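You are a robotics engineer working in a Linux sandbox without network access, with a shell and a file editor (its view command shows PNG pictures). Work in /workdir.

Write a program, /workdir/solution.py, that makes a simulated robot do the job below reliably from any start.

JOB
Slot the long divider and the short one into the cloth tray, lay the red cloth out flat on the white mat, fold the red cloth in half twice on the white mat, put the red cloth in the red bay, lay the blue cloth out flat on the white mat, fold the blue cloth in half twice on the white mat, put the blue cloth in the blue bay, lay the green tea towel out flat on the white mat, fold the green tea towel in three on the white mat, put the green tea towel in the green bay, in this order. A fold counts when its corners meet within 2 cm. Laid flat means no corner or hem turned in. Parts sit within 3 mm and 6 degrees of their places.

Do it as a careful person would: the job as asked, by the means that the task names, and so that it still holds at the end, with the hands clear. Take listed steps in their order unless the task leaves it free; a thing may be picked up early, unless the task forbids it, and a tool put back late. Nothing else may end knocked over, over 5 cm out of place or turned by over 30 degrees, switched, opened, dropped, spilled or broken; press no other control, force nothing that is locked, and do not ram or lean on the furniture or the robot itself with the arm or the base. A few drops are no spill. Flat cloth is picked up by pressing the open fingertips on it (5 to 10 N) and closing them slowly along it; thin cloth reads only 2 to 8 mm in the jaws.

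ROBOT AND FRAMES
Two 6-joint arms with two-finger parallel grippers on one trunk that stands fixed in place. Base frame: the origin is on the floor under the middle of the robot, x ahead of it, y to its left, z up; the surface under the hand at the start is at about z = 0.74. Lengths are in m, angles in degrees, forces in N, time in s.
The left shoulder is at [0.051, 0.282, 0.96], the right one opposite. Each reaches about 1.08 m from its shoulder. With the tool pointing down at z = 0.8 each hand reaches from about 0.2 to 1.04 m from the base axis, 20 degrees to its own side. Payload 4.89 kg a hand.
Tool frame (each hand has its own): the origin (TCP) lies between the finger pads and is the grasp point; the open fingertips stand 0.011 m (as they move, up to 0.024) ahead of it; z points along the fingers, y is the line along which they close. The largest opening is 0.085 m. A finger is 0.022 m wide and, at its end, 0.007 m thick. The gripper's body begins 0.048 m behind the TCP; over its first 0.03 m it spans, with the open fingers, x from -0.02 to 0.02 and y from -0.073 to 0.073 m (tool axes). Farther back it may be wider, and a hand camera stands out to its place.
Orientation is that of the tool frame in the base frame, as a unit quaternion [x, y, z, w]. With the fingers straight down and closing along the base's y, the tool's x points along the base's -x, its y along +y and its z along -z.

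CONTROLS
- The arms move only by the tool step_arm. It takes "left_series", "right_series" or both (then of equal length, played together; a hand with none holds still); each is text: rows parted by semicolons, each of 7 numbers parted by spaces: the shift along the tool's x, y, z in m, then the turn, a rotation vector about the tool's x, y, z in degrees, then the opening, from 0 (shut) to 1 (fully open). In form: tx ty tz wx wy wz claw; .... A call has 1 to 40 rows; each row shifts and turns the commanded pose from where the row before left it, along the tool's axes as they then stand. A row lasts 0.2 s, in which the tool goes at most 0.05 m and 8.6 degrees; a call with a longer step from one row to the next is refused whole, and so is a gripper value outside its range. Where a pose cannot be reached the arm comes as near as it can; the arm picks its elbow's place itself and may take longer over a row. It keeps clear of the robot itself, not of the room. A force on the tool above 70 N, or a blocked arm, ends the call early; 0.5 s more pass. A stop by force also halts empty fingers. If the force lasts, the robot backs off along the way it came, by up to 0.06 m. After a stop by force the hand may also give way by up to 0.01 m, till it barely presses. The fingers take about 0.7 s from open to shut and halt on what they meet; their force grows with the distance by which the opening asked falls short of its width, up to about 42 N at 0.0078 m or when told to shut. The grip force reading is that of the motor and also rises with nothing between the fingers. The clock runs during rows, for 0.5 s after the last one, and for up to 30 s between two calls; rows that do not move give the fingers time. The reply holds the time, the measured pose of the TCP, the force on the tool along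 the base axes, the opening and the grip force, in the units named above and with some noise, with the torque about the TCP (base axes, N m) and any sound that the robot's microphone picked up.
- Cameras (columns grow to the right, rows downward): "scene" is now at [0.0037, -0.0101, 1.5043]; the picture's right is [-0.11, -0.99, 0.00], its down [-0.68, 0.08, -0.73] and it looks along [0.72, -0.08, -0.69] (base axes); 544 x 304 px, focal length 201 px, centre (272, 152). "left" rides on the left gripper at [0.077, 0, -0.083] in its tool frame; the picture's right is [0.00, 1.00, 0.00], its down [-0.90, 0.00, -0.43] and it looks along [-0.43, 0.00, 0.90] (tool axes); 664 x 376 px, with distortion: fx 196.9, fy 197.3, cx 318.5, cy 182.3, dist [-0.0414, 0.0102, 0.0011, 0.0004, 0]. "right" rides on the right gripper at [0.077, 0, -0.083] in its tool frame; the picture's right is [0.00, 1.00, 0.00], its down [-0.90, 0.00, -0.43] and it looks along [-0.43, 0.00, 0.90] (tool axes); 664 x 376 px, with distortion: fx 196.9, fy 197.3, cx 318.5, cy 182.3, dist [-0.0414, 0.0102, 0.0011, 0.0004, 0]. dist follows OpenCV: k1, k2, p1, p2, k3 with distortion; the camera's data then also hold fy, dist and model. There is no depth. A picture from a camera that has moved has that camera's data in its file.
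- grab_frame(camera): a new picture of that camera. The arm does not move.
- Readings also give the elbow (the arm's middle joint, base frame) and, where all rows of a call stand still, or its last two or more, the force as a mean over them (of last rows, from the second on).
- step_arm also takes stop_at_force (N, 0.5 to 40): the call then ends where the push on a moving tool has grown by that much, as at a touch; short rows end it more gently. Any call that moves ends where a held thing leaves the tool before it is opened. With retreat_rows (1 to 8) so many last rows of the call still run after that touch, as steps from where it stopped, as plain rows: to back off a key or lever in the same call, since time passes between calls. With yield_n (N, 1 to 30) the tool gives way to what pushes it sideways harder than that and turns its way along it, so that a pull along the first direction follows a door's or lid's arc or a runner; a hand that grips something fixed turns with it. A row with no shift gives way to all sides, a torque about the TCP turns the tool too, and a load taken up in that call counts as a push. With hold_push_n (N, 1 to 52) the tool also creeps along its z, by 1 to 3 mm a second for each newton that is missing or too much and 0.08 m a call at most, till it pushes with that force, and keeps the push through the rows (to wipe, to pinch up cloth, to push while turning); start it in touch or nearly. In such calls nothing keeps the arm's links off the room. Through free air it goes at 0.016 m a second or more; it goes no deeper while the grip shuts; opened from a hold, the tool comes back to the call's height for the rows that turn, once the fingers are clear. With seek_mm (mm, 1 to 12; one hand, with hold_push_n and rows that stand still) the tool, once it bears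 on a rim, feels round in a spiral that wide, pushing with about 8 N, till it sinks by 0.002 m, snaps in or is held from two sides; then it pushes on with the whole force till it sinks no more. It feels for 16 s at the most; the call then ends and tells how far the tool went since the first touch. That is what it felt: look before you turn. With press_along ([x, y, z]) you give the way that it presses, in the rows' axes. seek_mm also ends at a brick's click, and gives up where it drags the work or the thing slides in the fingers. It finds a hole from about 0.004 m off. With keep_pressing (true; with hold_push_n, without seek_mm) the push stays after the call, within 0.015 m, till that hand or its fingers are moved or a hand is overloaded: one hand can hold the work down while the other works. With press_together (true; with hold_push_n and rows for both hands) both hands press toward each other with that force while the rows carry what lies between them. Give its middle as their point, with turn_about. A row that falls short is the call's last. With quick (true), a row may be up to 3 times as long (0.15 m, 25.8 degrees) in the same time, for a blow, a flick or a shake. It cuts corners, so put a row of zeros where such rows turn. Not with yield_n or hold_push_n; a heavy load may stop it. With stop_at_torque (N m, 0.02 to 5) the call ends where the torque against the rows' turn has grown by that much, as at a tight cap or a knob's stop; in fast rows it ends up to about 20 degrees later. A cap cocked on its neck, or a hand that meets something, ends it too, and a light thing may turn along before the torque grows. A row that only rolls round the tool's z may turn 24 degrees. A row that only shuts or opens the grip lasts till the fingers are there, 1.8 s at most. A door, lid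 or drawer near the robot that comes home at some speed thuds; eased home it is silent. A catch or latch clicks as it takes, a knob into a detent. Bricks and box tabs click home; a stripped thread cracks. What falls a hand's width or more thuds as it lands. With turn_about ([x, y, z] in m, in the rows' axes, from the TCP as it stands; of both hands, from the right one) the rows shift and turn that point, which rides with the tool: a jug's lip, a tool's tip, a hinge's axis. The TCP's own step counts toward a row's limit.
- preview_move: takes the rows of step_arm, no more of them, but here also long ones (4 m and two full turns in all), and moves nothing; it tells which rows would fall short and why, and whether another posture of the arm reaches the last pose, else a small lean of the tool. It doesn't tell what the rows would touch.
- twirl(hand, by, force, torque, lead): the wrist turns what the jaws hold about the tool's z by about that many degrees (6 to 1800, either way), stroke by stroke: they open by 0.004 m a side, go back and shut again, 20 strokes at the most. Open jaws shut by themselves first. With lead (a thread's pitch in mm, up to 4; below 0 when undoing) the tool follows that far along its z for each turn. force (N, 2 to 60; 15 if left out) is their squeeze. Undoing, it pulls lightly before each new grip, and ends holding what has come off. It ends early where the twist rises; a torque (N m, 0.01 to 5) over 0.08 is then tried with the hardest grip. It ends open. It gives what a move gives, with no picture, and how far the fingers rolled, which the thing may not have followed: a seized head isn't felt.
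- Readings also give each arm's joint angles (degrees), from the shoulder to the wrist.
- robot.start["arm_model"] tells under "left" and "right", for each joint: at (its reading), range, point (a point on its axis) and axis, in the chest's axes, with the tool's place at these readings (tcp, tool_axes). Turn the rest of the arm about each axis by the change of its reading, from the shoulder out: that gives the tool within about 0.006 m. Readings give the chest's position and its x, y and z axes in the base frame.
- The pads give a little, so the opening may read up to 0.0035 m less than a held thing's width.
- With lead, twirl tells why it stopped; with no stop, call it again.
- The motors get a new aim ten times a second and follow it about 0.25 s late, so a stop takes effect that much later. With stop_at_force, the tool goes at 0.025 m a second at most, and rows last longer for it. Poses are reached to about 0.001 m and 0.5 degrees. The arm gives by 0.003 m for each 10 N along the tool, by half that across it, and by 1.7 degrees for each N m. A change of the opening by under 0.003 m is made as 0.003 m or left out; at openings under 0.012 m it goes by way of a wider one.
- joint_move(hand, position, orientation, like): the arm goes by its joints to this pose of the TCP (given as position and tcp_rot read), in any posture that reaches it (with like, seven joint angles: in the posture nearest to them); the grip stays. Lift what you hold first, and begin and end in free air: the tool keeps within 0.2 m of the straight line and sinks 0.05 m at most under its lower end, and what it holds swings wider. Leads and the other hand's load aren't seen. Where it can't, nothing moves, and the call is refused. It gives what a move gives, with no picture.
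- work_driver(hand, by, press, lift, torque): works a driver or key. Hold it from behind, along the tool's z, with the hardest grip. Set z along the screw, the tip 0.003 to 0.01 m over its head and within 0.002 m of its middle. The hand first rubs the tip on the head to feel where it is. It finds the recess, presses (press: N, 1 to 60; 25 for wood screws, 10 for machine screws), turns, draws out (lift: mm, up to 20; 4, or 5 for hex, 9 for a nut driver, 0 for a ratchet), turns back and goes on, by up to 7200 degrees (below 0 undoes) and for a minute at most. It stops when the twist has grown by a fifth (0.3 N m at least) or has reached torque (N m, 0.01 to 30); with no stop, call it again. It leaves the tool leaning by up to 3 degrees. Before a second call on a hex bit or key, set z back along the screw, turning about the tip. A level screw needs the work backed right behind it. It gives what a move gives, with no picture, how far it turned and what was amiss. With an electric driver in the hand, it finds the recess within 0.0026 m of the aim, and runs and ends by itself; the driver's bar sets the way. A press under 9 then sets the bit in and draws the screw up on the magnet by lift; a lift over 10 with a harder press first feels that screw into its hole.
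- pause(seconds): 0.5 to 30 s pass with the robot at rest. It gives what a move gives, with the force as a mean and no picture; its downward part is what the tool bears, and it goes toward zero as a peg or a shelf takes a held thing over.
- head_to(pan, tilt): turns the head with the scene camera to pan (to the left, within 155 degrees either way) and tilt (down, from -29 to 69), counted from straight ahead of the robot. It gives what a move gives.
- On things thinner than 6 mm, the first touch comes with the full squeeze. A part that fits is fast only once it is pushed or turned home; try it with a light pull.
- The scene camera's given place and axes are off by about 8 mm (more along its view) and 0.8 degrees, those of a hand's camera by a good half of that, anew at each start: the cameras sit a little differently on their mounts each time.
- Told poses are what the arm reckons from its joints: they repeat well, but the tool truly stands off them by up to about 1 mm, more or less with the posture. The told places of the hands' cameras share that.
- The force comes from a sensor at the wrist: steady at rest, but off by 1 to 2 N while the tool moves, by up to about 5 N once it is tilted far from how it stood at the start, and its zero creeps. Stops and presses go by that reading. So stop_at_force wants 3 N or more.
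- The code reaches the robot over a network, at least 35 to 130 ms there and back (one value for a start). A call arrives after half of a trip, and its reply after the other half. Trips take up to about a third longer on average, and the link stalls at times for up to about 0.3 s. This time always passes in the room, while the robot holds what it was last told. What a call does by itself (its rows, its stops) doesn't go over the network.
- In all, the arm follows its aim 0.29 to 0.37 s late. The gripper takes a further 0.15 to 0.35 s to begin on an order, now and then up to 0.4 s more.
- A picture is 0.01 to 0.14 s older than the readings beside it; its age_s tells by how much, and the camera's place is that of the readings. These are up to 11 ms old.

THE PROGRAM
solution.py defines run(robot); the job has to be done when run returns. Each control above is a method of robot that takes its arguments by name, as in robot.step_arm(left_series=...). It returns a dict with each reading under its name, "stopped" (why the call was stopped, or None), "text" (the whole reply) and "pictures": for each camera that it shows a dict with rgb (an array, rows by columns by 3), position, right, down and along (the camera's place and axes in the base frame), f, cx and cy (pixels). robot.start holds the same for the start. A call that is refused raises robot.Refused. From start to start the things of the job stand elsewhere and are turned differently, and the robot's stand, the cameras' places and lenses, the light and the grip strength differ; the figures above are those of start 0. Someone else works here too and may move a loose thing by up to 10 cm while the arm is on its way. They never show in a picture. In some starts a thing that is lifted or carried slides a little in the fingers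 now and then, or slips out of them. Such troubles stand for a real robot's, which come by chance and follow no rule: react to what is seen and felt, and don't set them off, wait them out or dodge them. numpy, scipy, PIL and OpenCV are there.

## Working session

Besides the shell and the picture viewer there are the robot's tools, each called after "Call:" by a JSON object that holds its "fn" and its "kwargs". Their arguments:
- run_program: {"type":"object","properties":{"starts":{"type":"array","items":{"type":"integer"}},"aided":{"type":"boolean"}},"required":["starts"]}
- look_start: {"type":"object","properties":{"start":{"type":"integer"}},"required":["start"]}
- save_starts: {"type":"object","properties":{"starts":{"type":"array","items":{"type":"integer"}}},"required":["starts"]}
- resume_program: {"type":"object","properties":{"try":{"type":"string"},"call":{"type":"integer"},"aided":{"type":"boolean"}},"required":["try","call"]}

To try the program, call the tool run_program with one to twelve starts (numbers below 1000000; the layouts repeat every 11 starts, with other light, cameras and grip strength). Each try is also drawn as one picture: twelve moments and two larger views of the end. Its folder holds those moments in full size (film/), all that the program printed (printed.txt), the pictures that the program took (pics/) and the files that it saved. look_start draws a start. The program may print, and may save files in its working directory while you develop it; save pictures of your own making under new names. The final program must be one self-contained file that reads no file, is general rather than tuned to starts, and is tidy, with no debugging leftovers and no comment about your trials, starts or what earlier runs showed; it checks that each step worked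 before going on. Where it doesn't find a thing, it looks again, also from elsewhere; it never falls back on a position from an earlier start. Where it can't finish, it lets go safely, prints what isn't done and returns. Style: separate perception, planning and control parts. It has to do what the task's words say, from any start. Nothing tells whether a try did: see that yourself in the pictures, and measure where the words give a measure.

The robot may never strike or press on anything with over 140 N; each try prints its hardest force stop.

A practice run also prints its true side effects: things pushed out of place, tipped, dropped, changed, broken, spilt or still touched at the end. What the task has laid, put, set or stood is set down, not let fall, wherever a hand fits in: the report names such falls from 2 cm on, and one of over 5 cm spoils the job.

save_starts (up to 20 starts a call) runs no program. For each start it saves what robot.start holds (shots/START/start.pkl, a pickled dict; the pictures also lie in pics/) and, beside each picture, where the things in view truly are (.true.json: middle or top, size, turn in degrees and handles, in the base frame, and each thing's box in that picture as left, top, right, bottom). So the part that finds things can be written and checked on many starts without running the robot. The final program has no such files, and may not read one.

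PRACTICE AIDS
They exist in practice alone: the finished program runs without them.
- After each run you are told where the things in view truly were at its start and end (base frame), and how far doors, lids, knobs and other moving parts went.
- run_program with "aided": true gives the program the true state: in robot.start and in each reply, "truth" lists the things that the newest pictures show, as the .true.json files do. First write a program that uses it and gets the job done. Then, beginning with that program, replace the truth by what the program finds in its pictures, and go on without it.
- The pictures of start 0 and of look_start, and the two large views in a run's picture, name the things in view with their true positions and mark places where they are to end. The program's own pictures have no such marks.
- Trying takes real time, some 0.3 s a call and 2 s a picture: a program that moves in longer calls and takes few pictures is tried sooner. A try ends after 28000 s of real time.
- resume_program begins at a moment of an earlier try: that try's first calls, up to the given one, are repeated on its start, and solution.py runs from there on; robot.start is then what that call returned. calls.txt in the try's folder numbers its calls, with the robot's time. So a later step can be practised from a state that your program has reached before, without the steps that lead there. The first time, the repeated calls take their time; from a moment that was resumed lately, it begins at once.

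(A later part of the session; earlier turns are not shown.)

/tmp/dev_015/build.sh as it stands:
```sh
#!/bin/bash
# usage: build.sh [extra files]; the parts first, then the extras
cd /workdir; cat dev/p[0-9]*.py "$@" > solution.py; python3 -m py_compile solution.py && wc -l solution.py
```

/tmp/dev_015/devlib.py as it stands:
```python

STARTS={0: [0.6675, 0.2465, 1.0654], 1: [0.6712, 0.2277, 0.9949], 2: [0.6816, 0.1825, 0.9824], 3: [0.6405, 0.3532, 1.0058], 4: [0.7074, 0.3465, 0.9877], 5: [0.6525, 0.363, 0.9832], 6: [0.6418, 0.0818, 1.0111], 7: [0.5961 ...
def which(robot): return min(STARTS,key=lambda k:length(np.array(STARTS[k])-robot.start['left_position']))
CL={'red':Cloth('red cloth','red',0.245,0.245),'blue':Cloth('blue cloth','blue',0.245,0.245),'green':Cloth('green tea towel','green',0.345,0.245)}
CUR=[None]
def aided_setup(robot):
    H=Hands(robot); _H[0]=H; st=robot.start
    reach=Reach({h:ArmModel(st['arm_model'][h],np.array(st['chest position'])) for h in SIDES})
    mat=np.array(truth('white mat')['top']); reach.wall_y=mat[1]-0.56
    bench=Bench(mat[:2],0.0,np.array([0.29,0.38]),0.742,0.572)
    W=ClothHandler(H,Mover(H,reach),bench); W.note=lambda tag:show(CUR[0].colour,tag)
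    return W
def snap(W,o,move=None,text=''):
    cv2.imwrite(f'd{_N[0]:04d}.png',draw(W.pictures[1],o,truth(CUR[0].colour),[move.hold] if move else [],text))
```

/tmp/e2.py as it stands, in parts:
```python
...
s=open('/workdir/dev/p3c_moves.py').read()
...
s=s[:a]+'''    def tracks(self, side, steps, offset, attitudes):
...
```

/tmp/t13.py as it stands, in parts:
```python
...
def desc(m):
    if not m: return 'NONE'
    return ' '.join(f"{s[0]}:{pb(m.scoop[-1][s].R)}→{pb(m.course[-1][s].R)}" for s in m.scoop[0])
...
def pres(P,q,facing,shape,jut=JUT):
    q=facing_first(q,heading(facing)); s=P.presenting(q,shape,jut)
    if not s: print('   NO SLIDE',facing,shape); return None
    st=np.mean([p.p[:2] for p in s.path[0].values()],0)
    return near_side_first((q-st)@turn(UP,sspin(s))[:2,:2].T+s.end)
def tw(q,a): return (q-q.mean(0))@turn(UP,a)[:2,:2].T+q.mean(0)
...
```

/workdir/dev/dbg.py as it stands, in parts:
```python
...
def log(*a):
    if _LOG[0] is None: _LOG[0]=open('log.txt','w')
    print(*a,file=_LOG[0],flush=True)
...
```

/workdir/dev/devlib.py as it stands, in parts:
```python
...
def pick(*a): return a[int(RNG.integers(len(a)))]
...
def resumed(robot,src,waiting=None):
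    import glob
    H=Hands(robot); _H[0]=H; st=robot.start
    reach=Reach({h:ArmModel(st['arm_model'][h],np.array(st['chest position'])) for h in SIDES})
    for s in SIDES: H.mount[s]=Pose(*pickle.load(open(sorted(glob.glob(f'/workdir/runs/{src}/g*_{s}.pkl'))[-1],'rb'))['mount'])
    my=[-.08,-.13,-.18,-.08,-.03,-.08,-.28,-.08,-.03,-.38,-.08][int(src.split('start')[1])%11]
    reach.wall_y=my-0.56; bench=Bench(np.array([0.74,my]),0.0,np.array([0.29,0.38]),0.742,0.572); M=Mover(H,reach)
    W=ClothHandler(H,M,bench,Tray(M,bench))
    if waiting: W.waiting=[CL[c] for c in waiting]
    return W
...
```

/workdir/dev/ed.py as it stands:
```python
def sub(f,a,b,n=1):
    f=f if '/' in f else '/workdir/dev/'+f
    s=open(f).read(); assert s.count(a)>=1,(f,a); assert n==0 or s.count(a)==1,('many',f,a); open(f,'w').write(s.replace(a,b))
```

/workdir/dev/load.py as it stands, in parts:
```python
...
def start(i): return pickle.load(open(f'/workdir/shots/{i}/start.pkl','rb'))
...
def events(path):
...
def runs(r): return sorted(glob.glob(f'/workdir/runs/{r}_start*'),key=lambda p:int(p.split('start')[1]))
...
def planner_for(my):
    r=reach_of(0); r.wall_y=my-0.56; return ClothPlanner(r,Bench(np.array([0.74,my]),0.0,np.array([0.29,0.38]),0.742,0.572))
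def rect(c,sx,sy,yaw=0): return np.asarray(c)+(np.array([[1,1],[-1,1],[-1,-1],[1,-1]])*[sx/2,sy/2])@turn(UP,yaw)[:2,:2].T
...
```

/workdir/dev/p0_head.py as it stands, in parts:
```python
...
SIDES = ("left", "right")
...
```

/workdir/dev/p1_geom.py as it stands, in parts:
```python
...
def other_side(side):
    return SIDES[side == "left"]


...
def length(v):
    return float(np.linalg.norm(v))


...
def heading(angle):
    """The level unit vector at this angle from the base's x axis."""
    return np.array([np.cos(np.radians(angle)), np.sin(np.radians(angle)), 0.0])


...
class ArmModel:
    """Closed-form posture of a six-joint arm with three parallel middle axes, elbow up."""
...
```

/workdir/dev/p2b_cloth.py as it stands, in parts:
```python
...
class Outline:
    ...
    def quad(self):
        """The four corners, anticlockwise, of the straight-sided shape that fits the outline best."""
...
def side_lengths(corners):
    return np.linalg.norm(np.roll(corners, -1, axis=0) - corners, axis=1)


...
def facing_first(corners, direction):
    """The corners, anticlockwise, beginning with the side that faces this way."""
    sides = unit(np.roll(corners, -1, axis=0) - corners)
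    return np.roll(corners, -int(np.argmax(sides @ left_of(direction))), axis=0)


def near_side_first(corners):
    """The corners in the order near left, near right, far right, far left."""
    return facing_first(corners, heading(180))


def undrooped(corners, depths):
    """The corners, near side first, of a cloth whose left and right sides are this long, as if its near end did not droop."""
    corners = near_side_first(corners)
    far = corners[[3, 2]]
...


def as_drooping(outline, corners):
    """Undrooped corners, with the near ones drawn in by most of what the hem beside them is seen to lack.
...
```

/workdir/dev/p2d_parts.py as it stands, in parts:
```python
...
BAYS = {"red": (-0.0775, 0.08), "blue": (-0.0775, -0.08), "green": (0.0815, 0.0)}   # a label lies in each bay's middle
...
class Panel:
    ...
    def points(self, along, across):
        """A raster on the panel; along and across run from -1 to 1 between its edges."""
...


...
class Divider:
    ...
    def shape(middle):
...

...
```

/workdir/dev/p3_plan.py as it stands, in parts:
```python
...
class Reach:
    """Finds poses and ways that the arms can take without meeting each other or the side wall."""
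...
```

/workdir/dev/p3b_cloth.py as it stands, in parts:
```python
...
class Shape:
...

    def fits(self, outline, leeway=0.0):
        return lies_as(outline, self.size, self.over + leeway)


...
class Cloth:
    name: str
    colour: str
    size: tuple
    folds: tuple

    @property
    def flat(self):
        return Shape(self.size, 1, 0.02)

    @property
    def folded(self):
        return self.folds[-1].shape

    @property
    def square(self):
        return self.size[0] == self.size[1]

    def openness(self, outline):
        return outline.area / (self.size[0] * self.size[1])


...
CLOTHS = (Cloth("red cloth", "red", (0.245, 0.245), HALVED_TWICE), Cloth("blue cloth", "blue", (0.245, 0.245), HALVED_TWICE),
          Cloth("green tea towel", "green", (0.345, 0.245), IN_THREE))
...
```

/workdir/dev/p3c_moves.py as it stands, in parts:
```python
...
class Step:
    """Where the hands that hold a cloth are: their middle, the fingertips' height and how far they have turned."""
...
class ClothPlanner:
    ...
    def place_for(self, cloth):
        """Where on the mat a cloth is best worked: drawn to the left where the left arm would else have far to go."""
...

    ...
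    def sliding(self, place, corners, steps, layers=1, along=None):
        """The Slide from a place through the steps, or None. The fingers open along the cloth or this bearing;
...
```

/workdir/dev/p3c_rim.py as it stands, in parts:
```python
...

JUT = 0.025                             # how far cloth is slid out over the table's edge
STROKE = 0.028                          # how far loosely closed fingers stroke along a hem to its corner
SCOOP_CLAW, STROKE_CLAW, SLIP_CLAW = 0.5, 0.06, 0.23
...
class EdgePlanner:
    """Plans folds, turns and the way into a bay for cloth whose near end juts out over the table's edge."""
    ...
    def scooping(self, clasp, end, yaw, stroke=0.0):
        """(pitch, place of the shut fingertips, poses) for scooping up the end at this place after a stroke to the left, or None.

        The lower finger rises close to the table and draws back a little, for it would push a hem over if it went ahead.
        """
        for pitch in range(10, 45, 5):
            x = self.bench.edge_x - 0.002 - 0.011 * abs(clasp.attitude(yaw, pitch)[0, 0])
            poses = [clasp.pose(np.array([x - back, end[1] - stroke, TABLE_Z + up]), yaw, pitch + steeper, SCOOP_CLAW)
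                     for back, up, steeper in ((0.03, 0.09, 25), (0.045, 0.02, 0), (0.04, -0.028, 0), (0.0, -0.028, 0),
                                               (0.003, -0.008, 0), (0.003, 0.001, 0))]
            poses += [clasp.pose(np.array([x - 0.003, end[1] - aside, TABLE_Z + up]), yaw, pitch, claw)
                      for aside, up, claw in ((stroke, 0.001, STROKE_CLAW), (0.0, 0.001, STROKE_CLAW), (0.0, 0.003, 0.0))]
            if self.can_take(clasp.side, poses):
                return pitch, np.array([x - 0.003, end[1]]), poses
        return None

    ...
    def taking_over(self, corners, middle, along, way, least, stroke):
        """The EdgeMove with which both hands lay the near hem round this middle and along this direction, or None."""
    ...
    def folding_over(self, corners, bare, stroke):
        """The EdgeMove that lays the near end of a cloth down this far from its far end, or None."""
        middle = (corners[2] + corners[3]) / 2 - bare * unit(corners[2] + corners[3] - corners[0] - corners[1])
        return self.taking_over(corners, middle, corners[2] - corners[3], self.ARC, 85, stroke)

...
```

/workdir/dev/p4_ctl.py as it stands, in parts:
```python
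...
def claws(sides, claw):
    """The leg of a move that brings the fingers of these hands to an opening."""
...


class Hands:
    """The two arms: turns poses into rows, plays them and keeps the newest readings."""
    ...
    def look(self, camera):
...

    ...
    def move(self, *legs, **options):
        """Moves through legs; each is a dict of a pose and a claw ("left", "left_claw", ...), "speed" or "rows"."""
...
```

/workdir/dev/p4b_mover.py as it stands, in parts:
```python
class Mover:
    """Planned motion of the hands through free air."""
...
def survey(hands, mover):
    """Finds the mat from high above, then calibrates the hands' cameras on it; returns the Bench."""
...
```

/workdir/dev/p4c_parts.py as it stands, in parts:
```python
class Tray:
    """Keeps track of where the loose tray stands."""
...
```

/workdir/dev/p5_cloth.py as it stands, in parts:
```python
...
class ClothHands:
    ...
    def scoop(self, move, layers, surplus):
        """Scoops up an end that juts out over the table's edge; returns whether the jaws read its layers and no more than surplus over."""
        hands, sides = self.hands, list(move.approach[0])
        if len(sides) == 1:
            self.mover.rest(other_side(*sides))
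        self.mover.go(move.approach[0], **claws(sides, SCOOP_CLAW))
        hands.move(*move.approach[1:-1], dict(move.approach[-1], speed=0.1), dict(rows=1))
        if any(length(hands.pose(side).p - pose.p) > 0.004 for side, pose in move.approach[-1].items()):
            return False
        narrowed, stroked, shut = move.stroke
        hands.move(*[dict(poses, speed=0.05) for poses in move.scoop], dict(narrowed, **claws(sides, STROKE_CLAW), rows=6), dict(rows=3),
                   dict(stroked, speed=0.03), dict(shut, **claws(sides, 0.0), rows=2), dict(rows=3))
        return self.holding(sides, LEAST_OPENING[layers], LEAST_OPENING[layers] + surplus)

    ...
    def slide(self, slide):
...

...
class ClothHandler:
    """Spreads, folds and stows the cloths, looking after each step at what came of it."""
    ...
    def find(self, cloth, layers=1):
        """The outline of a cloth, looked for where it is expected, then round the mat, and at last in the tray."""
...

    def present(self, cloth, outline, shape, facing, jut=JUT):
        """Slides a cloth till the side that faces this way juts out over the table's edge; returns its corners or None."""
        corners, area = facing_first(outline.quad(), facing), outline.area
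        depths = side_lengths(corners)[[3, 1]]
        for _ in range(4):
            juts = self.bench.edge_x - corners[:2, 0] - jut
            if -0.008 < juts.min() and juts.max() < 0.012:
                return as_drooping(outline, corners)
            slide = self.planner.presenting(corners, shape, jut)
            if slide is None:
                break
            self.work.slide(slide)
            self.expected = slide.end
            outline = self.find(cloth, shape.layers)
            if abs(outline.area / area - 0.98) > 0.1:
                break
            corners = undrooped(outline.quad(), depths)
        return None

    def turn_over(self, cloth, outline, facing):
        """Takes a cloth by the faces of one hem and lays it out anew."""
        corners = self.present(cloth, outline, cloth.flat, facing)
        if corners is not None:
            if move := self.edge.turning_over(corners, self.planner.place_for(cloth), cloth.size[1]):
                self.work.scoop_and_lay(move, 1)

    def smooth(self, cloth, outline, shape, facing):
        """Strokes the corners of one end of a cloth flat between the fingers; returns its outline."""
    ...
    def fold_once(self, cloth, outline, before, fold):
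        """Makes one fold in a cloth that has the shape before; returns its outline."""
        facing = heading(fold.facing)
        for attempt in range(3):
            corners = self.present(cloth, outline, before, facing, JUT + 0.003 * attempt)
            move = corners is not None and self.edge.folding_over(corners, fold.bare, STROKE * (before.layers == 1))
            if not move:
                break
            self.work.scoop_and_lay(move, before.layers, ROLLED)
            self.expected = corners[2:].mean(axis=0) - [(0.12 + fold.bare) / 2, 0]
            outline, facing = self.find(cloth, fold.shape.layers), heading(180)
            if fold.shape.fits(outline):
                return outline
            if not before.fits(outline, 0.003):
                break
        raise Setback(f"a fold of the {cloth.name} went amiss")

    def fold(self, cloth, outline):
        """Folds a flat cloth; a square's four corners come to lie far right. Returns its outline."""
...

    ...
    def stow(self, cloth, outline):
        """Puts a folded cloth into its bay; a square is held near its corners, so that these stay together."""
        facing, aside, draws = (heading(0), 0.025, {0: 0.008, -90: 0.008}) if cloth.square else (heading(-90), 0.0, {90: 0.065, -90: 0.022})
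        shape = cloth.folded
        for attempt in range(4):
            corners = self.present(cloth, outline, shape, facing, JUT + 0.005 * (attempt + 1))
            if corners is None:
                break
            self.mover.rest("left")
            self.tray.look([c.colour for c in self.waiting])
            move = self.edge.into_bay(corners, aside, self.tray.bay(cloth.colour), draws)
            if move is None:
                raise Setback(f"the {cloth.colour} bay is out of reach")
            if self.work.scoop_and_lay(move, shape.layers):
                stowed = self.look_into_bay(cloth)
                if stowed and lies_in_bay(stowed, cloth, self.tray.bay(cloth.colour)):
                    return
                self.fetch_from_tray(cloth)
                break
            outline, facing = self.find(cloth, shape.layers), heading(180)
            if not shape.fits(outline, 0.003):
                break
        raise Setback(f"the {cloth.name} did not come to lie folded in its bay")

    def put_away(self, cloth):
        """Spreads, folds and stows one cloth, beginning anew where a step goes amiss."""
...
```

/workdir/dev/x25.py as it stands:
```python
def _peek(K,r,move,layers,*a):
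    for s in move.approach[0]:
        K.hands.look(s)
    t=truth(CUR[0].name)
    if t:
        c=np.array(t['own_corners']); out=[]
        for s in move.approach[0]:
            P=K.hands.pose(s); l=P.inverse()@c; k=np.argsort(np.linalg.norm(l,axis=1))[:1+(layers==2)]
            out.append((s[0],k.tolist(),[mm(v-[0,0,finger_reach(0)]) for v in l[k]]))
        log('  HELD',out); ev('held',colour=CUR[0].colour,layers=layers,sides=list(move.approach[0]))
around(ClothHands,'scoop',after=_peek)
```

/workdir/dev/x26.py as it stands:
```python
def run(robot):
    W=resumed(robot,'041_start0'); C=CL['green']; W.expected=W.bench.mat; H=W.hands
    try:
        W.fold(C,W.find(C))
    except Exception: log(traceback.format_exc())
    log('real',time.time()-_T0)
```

View /workdir/v/a.png

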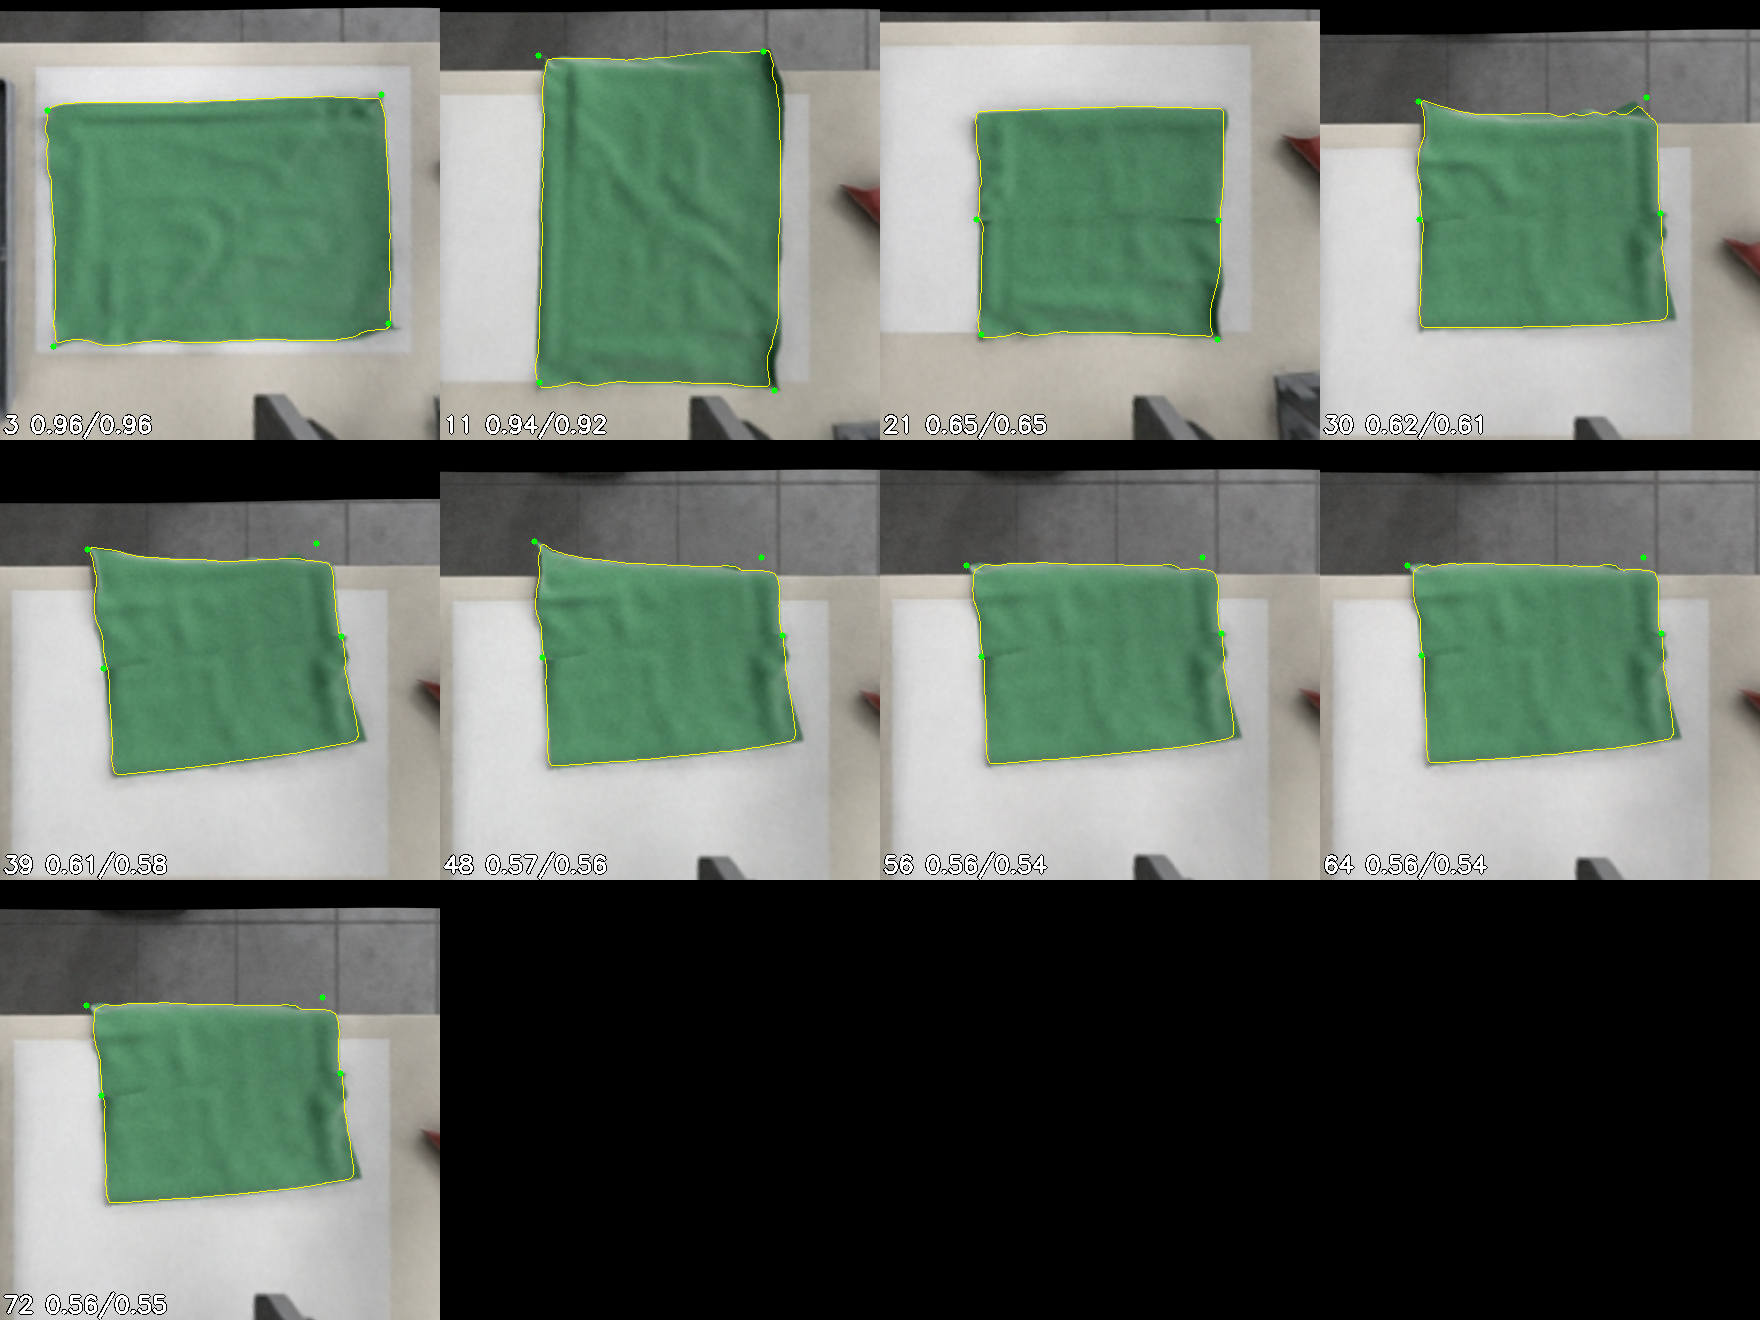

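```bash
cd /workdir; cat > /tmp/t51.py <<'E'
exec(open('/workdir/dev/load.py').read())
import collections
class O(Outline):
    def __init__(s,p): s.points=p
D=collections.defaultdict(list)
for run in ('038','039','040','041'):
  for f in runs(run):
    E=events(f); V=[e for e in E if e['ev'] in('view','scoop')]
    for i,e in enumerate(V):
        if e['ev']=='scoop' and e['rows']!=10:
            k=i-1; o=V[k]
            if o['ev']!='view': continue
            while k>=0 and V[k]['ev']=='view' and V[k]['points'][:,0].min()<0.575: k-=1
            if k<0 or V[k]['ev']!='view': continue
            q0=O(V[k]['points']).quad(); q=near_side_first(O(o['points']).quad()); w=length(q[3]-q[2]); s0=side_lengths(q0)
            s0=np.array([s0[[0,2]].mean(),s0[[1,3]].mean()]); depth=s0[1-np.argmin(abs(s0-w))] if np.ptp(s0)>0.03 else s0.mean()
            if 0.2<depth<0.26 and e['colour']=='green' and np.ptp(s0)<0.03: depth=s0.min()
            u=undrooped(q,np.array([depth,depth])); P=o['points']
            for t in (0.08,0.2,0.5,0.8,0.92):
                p=u[0]+(u[1]-u[0])*t; m=abs(P[:,1]-p[1])<0.003
                if m.any(): D[(e['colour']=='green',e['layers'])].append((0.572-p[0],0.572-P[m,0].min(),t))
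for k in sorted(D):
    a=np.array(D[k]); print(k,len(a)//5)
    for lo in range(8,44,4):
        m=(a[:,0]*1000>=lo)&(a[:,0]*1000<lo+4)
        if m.sum()>2: print('   jut',lo+2,m.sum(),'seen pct 10/25/50/75/90',np.round(np.percentile(a[m,1]*1000,[10,25,50,75,90])))
E
python3 /tmp/t51.py
```

```text
(False, 1) 23
   jut 18 19 seen pct 10/25/50/75/90 [ 9. 13. 18. 19. 20.]
   jut 22 61 seen pct 10/25/50/75/90 [12. 14. 18. 20. 22.]
   jut 26 35 seen pct 10/25/50/75/90 [ 8. 12. 15. 18. 22.]
(False, 2) 23
   jut 18 15 seen pct 10/25/50/75/90 [18. 19. 20. 22. 24.]
   jut 22 51 seen pct 10/25/50/75/90 [16. 19. 21. 24. 26.]
   jut 26 40 seen pct 10/25/50/75/90 [17. 18. 21. 24. 25.]
   jut 30 9 seen pct 10/25/50/75/90 [21. 21. 22. 26. 27.]
(False, 4) 22
   jut 22 5 seen pct 10/25/50/75/90 [18. 21. 24. 24. 25.]
   jut 26 14 seen pct 10/25/50/75/90 [22. 23. 24. 25. 27.]
   jut 30 57 seen pct 10/25/50/75/90 [24. 26. 27. 29. 30.]
   jut 34 23 seen pct 10/25/50/75/90 [25. 27. 28. 30. 32.]
   jut 38 8 seen pct 10/25/50/75/90 [25. 25. 27. 28. 29.]
   jut 42 3 seen pct 10/25/50/75/90 [28. 28. 29. 29. 30.]
(True, 1) 14
   jut 18 7 seen pct 10/25/50/75/90 [15. 17. 17. 19. 20.]
   jut 22 29 seen pct 10/25/50/75/90 [10. 12. 15. 19. 20.]
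   jut 26 30 seen pct 10/25/50/75/90 [10. 13. 16. 20. 24.]
   jut 30 4 seen pct 10/25/50/75/90 [ 9. 10. 12. 16. 17.]
(True, 3) 14
   jut 22 3 seen pct 10/25/50/75/90 [26. 27. 30. 31. 31.]
   jut 26 26 seen pct 10/25/50/75/90 [22. 23. 25. 27. 30.]
   jut 30 38 seen pct 10/25/50/75/90 [19. 23. 25. 27. 28.]
   jut 34 3 seen pct 10/25/50/75/90 [18. 19. 21. 22. 23.]
```

```bash
cd /workdir; cat > /tmp/e5.py <<'E'
exec(open('/workdir/dev/ed.py').read())
sub('p3c_rim.py','''JUT = 0.025                             # how far cloth is slid out over the table's edge
''','')
sub('p3c_rim.py','''(0.003, -0.008, 0), (0.003, 0.001, 0))]''','''(0.002, -0.008, 0), (0.002, 0.001, 0))]''')
sub('p3c_rim.py','x - 0.003','x - 0.002',0)
sub('p3b_cloth.py','''    def fits(self, outline, leeway=0.0):''','''    @property
    def jut(self):
        """How far its thinner end can stand out over the table's edge before it droops."""
        return (0.018, 0.022, 0.027, 0.028)[self.layers - 1]

    def fits(self, outline, leeway=0.0):''')
sub('p5_cloth.py','''    def present(self, cloth, outline, shape, facing, jut=JUT):
        """Slides a cloth till the side that faces this way juts out over the table's edge; returns its corners or None."""
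        corners, area = facing_first(outline.quad(), facing), outline.area
        depths = side_lengths(corners)[[3, 1]]
        for _ in range(4):
            juts = self.bench.edge_x - corners[:2, 0] - jut
            if -0.008 < juts.min() and juts.max() < 0.012:
                return as_drooping(outline, corners)
''','''    def draw_in(self, cloth, outline, shape):
        """Slides a cloth that hangs over the table's edge back on to the mat; returns its outline."""
        if outline.points[:, 0].min() < self.bench.edge_x:
            corners = outline.quad()
            if slide := self.planner.sliding(outline.centre, corners, [Step(outline.centre + [0.06, 0], 0.0)], shape.layers):
                self.work.slide(slide)
                self.expected = slide.end
                return self.find(cloth, shape.layers)
        return outline

    def present(self, cloth, outline, shape, facing, more=0.0):
        """Slides a cloth till the side that faces this way juts out over the table's edge; returns its corners or None."""
        corners, area, jut = facing_first(outline.quad(), facing), outline.area, shape.jut + more
        depths = side_lengths(corners)[[3, 1]]
        for attempt in range(5):
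            if abs(self.bench.edge_x - corners[:2, 0] - jut).max() < 0.002 * (1 + min(shape.layers, 3)) + 0.0007 * attempt:
                return as_drooping(outline, corners)
''')
sub('p5_cloth.py','''        outline = self.find(cloth, shape.layers)
        if not shape.fits(outline, 0.003):
            raise''','''        outline = self.draw_in(cloth, self.find(cloth, shape.layers), shape)
        if not shape.fits(outline, 0.003):
            raise''')
sub('p5_cloth.py','facing, JUT + 0.003 * attempt)','facing, 0.002 * attempt)')
sub('p5_cloth.py','''            outline, facing = self.find(cloth, fold.shape.layers), heading(180)
            if fold.shape.fits(outline):''','''            outline, facing = self.draw_in(cloth, self.find(cloth, fold.shape.layers), before), heading(180)
            if fold.shape.fits(outline):''')
sub('p5_cloth.py','facing, JUT + 0.005 * (attempt + 1))','facing, 0.004 * attempt)')
sub('p5_cloth.py','outline, facing = self.find(cloth, shape.layers), heading(180)','outline, facing = self.draw_in(cloth, self.find(cloth, shape.layers), shape), heading(180)')
sub('p5_cloth.py','corners = self.present(cloth, outline, cloth.flat, facing)','corners = self.present(cloth, outline, cloth.flat, facing, 0.004)')
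E
python3 /tmp/e5.py; sed -i 's/jut=JUT):/jut=None):\n    jut=jut or shape.jut/' /tmp/t13.py
cat > /tmp/t52.py <<'E'
src=open('/tmp/t13.py').read().split('for my in')[0]; exec(src)
for my in (-0.28,-0.38):
    P=planner_for(my); E=EdgePlanner(P.reach,P.bench); C=CLOTHS[0]; c=P.place_for(C)
    q=pres(P,rect(c,.245,.245),180,C.flat); q=pres(P,rect(q.mean(0)+[.06,0],.1225,.245),-90,C.folds[0].shape); print(q.mean(0))
    for arc in (E.ARC,((0.04, 0.115, 0.1), (0.2, 0.276, 0.35), (0.42, 0.386, 0.6), (0.6, 0.368, 0.75), (0.8, 0.248, 0.9), (0.94, 0.1, 0.98))):
        E.ARC=arc
        for st in (0.028,0.015,0): print(my,len(arc),st,[desc(E.folding_over(tw(q,a),.004,st)) for a in (0,2,-2)])
E
python3 /tmp/t52.py;  dev/build.sh dev/dbg.py dev/devlib.py dev/x25.py dev/x26.py
```

```text
[ 0.672 -0.166]
-0.28 8 0.028 ['l:10/-30→115/-30 r:30/30→125/30', 'l:10/-28→114/-31 r:31/32→126/29', 'l:10/-47→127/-44 r:30/13→125/16']
-0.28 8 0.015 ['l:10/-30→115/-30 r:25/0→125/-0', 'l:10/-28→114/-31 r:25/2→125/-1', 'l:10/-32→111/-29 r:25/-2→125/1']
-0.28 8 0 ['l:10/-30→115/-30 r:25/0→125/-0', 'l:10/-43→123/-46 r:20/-13→120/-16', 'l:10/-32→111/-29 r:25/-2→125/1']
-0.28 6 0.028 ['l:10/-30→115/-30 r:30/30→125/30', 'l:10/-28→114/-31 r:31/32→126/29', 'l:10/-47→127/-44 r:30/13→125/16']
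-0.28 6 0.015 ['l:10/-30→115/-30 r:25/0→125/-0', 'l:10/-28→114/-31 r:25/2→125/-1', 'l:10/-32→111/-29 r:25/-2→125/1']
-0.28 6 0 ['l:10/-30→115/-30 r:25/0→125/-0', 'l:10/-43→123/-46 r:20/-13→120/-16', 'l:10/-32→111/-29 r:25/-2→125/1']
[ 0.672 -0.266]
-0.38 8 0.028 ['NONE', 'NONE', 'NONE']
-0.38 8 0.015 ['l:10/-45→115/-45 r:35/0→125/-0', 'NONE', 'l:10/-47→112/-44 r:35/-2→125/1']
-0.38 8 0 ['l:10/-45→115/-45 r:30/-15→125/-15', 'l:10/-28→104/-30 r:30/-13→125/-16', 'l:10/-47→112/-44 r:25/-17→125/-14']
-0.38 6 0.028 ['NONE', 'NONE', 'NONE']
-0.38 6 0.015 ['l:10/-45→115/-45 r:35/0→125/-0', 'NONE', 'l:10/-47→112/-44 r:35/-2→125/1']
-0.38 6 0 ['l:10/-45→115/-45 r:30/-15→125/-15', 'l:10/-28→104/-30 r:30/-13→125/-16', 'l:10/-47→112/-44 r:25/-17→125/-14']
3004 solution.py
```

Call:
{"fn": "resume_program", "kwargs": {"try": "041_start0", "call": 118, "aided": true}}

```text
start 0: the program ran to its end; ended at 373 s after 46 calls; force stops 0; side effects: none; picture: runs/046_start0/film.png
truly, at the start (base frame, m): long divider middle [1.071, 0.129, 0.765], turned 50.0 degrees; short divider middle [0.936, 0.209, 0.771], turned -85.0 degrees; red cloth middle [0.74, 0.204, 0.755], its own corners [[0.727, 0.285, 0.741], [0.707, 0.188, 0.753], [0.7, 0.096, 0.743], [0.718, 0.15, 0.743]], 27% lying open; white mat top [0.74, -0.08, 0.742], turned -90.0 degrees; red bay top [0.692, -0.37, 0.744], turned -90.0 degrees; blue cloth middle [0.834, 0.211, 0.757], its own corners [[0.847, 0.188, 0.741], [0.799, 0.135, 0.75], [0.886, 0.243, 0.766], [0.883, 0.247, 0.741]], 18% lying open; blue bay top [0.692, -0.53, 0.744], turned -90.0 degrees; green tea towel middle [0.708, 0.374, 0.757], its own corners [[0.766, 0.448, 0.751], [0.744, 0.371, 0.741], [0.687, 0.29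, 0.745], [0.659, 0.414, 0.741]], 21% lying open; green bay top [0.851, -0.45, 0.744], turned -90.0 degrees; divider stand middle [0.958, 0.21, 0.751], turned -85.0 degrees; cloth tray middle [0.77, -0.45, 0.757], turned -90.0 degrees; red tape gun middle [0.764, 0.554, 0.769], turned 10.0 degrees
truly, at the end (base frame, m): long divider middle [1.071, 0.129, 0.765], turned 50.0 degrees; short divider middle [0.936, 0.209, 0.771], turned -85.0 degrees; red cloth middle [0.725, 0.256, 0.758], its own corners [[0.714, 0.289, 0.741], [0.715, 0.2, 0.758], [0.686, 0.14, 0.742], [0.697, 0.324, 0.741]], 24% lying open; white mat top [0.74, -0.08, 0.742], turned -90.0 degrees; red bay top [0.692, -0.37, 0.744], turned -90.0 degrees; blue cloth middle [0.74, 0.404, 0.76], its own corners [[0.686, 0.416, 0.754], [0.736, 0.336, 0.741], [0.814, 0.418, 0.761], [0.756, 0.444, 0.741]], 20% lying open; blue bay top [0.692, -0.53, 0.744], turned -90.0 degrees; green tea towel middle [0.723, -0.039, 0.746], its own corners [[0.671, 0.085, 0.75], [0.675, -0.159, 0.745], [0.775, -0.164, 0.755], [0.778, 0.077, 0.743]], 34% lying open; green bay top [0.851, -0.45, 0.744], turned -90.0 degrees; divider stand middle [0.958, 0.21, 0.751], turned -85.0 degrees; cloth tray middle [0.77, -0.45, 0.757], turned -90.0 degrees
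```

```bash
cd /workdir; cat > dev/look.sh <<'E'
#!/bin/bash
# usage: look.sh RUN ; log without calls, and the d pictures
d=$(ls -d /workdir/runs/$1* | head -1); grep -v "^\[" $d/log.txt | grep -v "PLAN edge" | cut -c1-150
python3 - <<P
import cv2,numpy as np,glob
ims=[cv2.imread(f)[40:,20:-20] for f in sorted(glob.glob('$d/d*.png'))][-12:]
while len(ims)%4: ims.append(ims[0]*0)
cv2.imwrite('/workdir/v/a.png',np.vstack([np.hstack(ims[i:i+4]) for i in range(0,len(ims),4)]))
P
E
chmod +x dev/look.sh; dev/look.sh 046
```

```text
  VIEW green 0.96 0.96 at [9, -2] box [342, 244] -89 true [229, 336, 236, 335] z [3, 16, 8, 16] top 16 T4
  PLAN slide ['left', 'right'] 89 [722, -42]
  VIEW green 0.96 0.94 at [-17, 40] box [344, 242] -1 true [226, 339, 235, 333] z [-1, 13, 7, 15] top 15 T25
  SCOOP 1 [2.3, 2.3] ok
  HELD [('l', [1], [[13, 0, -15]]), ('r', [0], [[30, -1, -11]])]
  VIEW green 0.67 0.65 at [35, 37] box [248, 233] -89 true [243, 120, 236, 121] z [11, 3, 8, 15] top 15 T73
  PLAN slide ['right'] -180 [690, -42]
  VIEW green 0.65 0.64 at [-71, 39] box [248, 229] -88 true [243, 114, 232, 130] z [9, 3, 4, -3] top 12 T109
  PLAN slide ['right'] -2 [690, -41]
  VIEW green 0.65 0.64 at [-71, 40] box [249, 230] -89 true [243, 116, 234, 128] z [9, 3, 4, 5] top 12 T125
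  SCOOP 1 [1.7, 1.7] ok
  HELD [('l', [3], [[12, 0, -21]]), ('r', [2], [[28, 0, -8]])]
  VIEW green 0.34 0.33 at [-18, 42] box [250, 115] -89 true [244, 101, 241, 108] z [8, 3, 13, 1] top 17 T179
  RES L3 green 46 sides [244, 100, 241, 107]  [8 1 z8] [9 5 z3] [6 -1 z13] [0 10 z1] box [250, 115]
real 178.88811922073364
```

```bash
cd /workdir; cat > /tmp/e6.py <<'E'
exec(open('/workdir/dev/ed.py').read())
sub('p5_cloth.py','''        hands.move(*[dict(poses, speed=0.05) for poses in move.scoop], dict(narrowed, **claws(sides, STROKE_CLAW), rows=6), dict(rows=3),
                   dict(stroked, speed=0.03), dict(shut, **claws(sides, 0.0), rows=2), dict(rows=3))
''','''        legs = [dict(poses, speed=0.05) for poses in move.scoop] + [dict(narrowed, **claws(sides, STROKE_CLAW), rows=6)]
        for side in sides[::-1] if length(stroked["right"].p - narrowed["right"].p) > 0.001 else ():     # one holds, the other strokes
            legs += [{side + "_claw": STROKE_CLAW, other_side(side) + "_claw": 0.0}, dict(rows=6), {side: stroked[side], "speed": 0.03}, {}]
        hands.move(*legs, dict(shut, **claws(sides, 0.0), rows=2), dict(rows=4))
''')
sub('p3c_rim.py','''        return self.taking_over(corners, middle, corners[2] - corners[3], self.ARC, 85, stroke)''',
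'''        moves = (self.taking_over(corners, middle, corners[2] - corners[3], self.ARC, 85, share * stroke) for share in (1, 0.5, 0))
        return next(filter(None, moves), None)''')
E
python3 /tmp/e6.py; dev/build.sh dev/dbg.py dev/devlib.py dev/x25.py dev/x26.py
cat > dev/x27.py <<'E'
CAP[0]=2500
_OLD=((0.04, 0.115, 0.1), (0.2, 0.276, 0.35), (0.42, 0.386, 0.6), (0.6, 0.368, 0.75), (0.8, 0.248, 0.9), (0.94, 0.1, 0.98))
_fo=EdgePlanner.folding_over
def _fo2(E,corners,bare,stroke):
    E.ARC=EdgePlanner.ARC if VAR.get('A',1) else _OLD
    return _fo(E,corners,bare,STROKE if STAGE[0]=='fold2' and VAR.get('C') else stroke)
EdgePlanner.folding_over=_fo2
def _fold(W,cloth,outline):
    VAR.update(A=pick(0,1,1),B=pick(0,1),C=pick(0,1),D=pick(0,0,1)); log('  VARIANT',VAR)
    f1,f2=cloth.folds
    if VAR['B']: outline=W.smooth(cloth,outline,cloth.flat,heading(180))
    f1.facing=0 if VAR['B'] else 180
    outline=W.fold_once(cloth,outline,cloth.flat,f1)
    if VAR['D']: outline=W.smooth(cloth,outline,f1.shape,heading(0))
    f2.facing=90 if VAR['D'] else -90
    return W.fold_once(cloth,outline,f1.shape,f2)
ClothHandler.fold=_fold
def run(robot):
    try:
        hands=Hands(robot); _H[0]=hands; chest=np.array(robot.start["chest position"])
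        mover=Mover(hands,Reach({side:ArmModel(robot.start["arm_model"][side],chest) for side in SIDES}))
        bench=survey(hands,mover); tray=Tray(mover,bench); tray.look(list(BAYS),(0,80,-80))
        W=ClothHandler(hands,mover,bench,tray)
        for C in CLOTHS[:2]: W.put_away(C)
    except Exception: log(traceback.format_exc())
    log('real',time.time()-_T0)
E
```

```text
3007 solution.py
```

Call:
{"fn": "resume_program", "kwargs": {"try": "041_start0", "call": 118, "aided": true}}

```text
start 0: the program ran to its end; ended at 389 s after 49 calls; force stops 0; side effects: none; picture: runs/047_start0/film.png
truly, at the start (base frame, m): long divider middle [1.071, 0.129, 0.765], turned 50.0 degrees; short divider middle [0.936, 0.209, 0.771], turned -85.0 degrees; red cloth middle [0.74, 0.204, 0.755], its own corners [[0.727, 0.285, 0.741], [0.707, 0.188, 0.753], [0.7, 0.096, 0.743], [0.718, 0.15, 0.743]], 27% lying open; white mat top [0.74, -0.08, 0.742], turned -90.0 degrees; red bay top [0.692, -0.37, 0.744], turned -90.0 degrees; blue cloth middle [0.834, 0.211, 0.757], its own corners [[0.847, 0.188, 0.741], [0.799, 0.135, 0.75], [0.886, 0.243, 0.766], [0.883, 0.247, 0.741]], 18% lying open; blue bay top [0.692, -0.53, 0.744], turned -90.0 degrees; green tea towel middle [0.708, 0.374, 0.757], its own corners [[0.766, 0.448, 0.751], [0.744, 0.371, 0.741], [0.687, 0.29, 0.745], [0.659, 0.414, 0.741]], 21% lying open; green bay top [0.851, -0.45, 0.744], turned -90.0 degrees; divider stand middle [0.958, 0.21, 0.751], turned -85.0 degrees; cloth tray middle [0.77, -0.45, 0.757], turned -90.0 degrees; red tape gun middle [0.764, 0.554, 0.769], turned 10.0 degrees
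truly, at the end (base frame, m): long divider middle [1.071, 0.129, 0.765], turned 50.0 degrees; short divider middle [0.936, 0.209, 0.771], turned -85.0 degrees; red cloth middle [0.725, 0.256, 0.758], its own corners [[0.714, 0.289, 0.741], [0.715, 0.2, 0.758], [0.687, 0.14, 0.742], [0.697, 0.324, 0.741]], 24% lying open; white mat top [0.74, -0.08, 0.742], turned -90.0 degrees; red bay top [0.692, -0.37, 0.744], turned -90.0 degrees; blue cloth middle [0.74, 0.404, 0.76], its own corners [[0.686, 0.416, 0.754], [0.736, 0.336, 0.741], [0.814, 0.418, 0.761], [0.756, 0.444, 0.741]], 20% lying open; blue bay top [0.692, -0.53, 0.744], turned -90.0 degrees; green tea towel middle [0.724, -0.04, 0.746], its own corners [[0.672, 0.084, 0.751], [0.675, -0.16, 0.745], [0.776, -0.164, 0.754], [0.78, 0.077, 0.743]], 34% lying open; green bay top [0.851, -0.45, 0.744], turned -90.0 degrees; divider stand middle [0.958, 0.21, 0.751], turned -85.0 degrees; cloth tray middle [0.77, -0.45, 0.757], turned -90.0 degrees
```

```bash
cd /workdir; dev/look.sh 047
```

```text
  VIEW green 0.96 0.96 at [9, -2] box [342, 244] -89 true [229, 336, 236, 335] z [3, 16, 8, 16] top 16 T4
  PLAN slide ['left', 'right'] 89 [722, -42]
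  VIEW green 0.96 0.94 at [-17, 40] box [344, 243] -1 true [226, 340, 235, 333] z [-1, 14, 7, 15] top 15 T23
  SCOOP 1 [1.7, 2.0] ok
  HELD [('l', [1], [[16, 0, -16]]), ('r', [0], [[28, -2, -10]])]
  VIEW green 0.66 0.65 at [36, 38] box [248, 232] 90 true [243, 120, 236, 121] z [12, 4, 7, 15] top 15 T90
  PLAN slide ['right'] -179 [690, -41]
  VIEW green 0.65 0.63 at [-71, 39] box [248, 228] -88 true [244, 115, 232, 131] z [10, 4, 4, -6] top 12 T128
  PLAN slide ['right'] -3 [690, -41]
  VIEW green 0.65 0.64 at [-71, 40] box [248, 231] -88 true [244, 116, 234, 130] z [10, 4, 4, 5] top 12 T148
  SCOOP 1 [1.7, 1.7] ok
  HELD [('l', [3], [[12, 0, -21]]), ('r', [2], [[27, 0, -9]])]
  VIEW green 0.34 0.33 at [-17, 41] box [250, 115] -89 true [244, 101, 241, 109] z [9, 3, 12, 1] top 17 T210
  RES L3 green 49 sides [244, 101, 241, 108]  [8 2 z9] [8 4 z3] [6 -1 z12] [-1 10 z1] box [250, 115]
real 209.67608523368835
```

```bash
cd /workdir; dev/build.sh dev/dbg.py dev/devlib.py dev/x25.py dev/x27.py; tar czf bak/dev_048.tgz dev
```

```text
3027 solution.py
```

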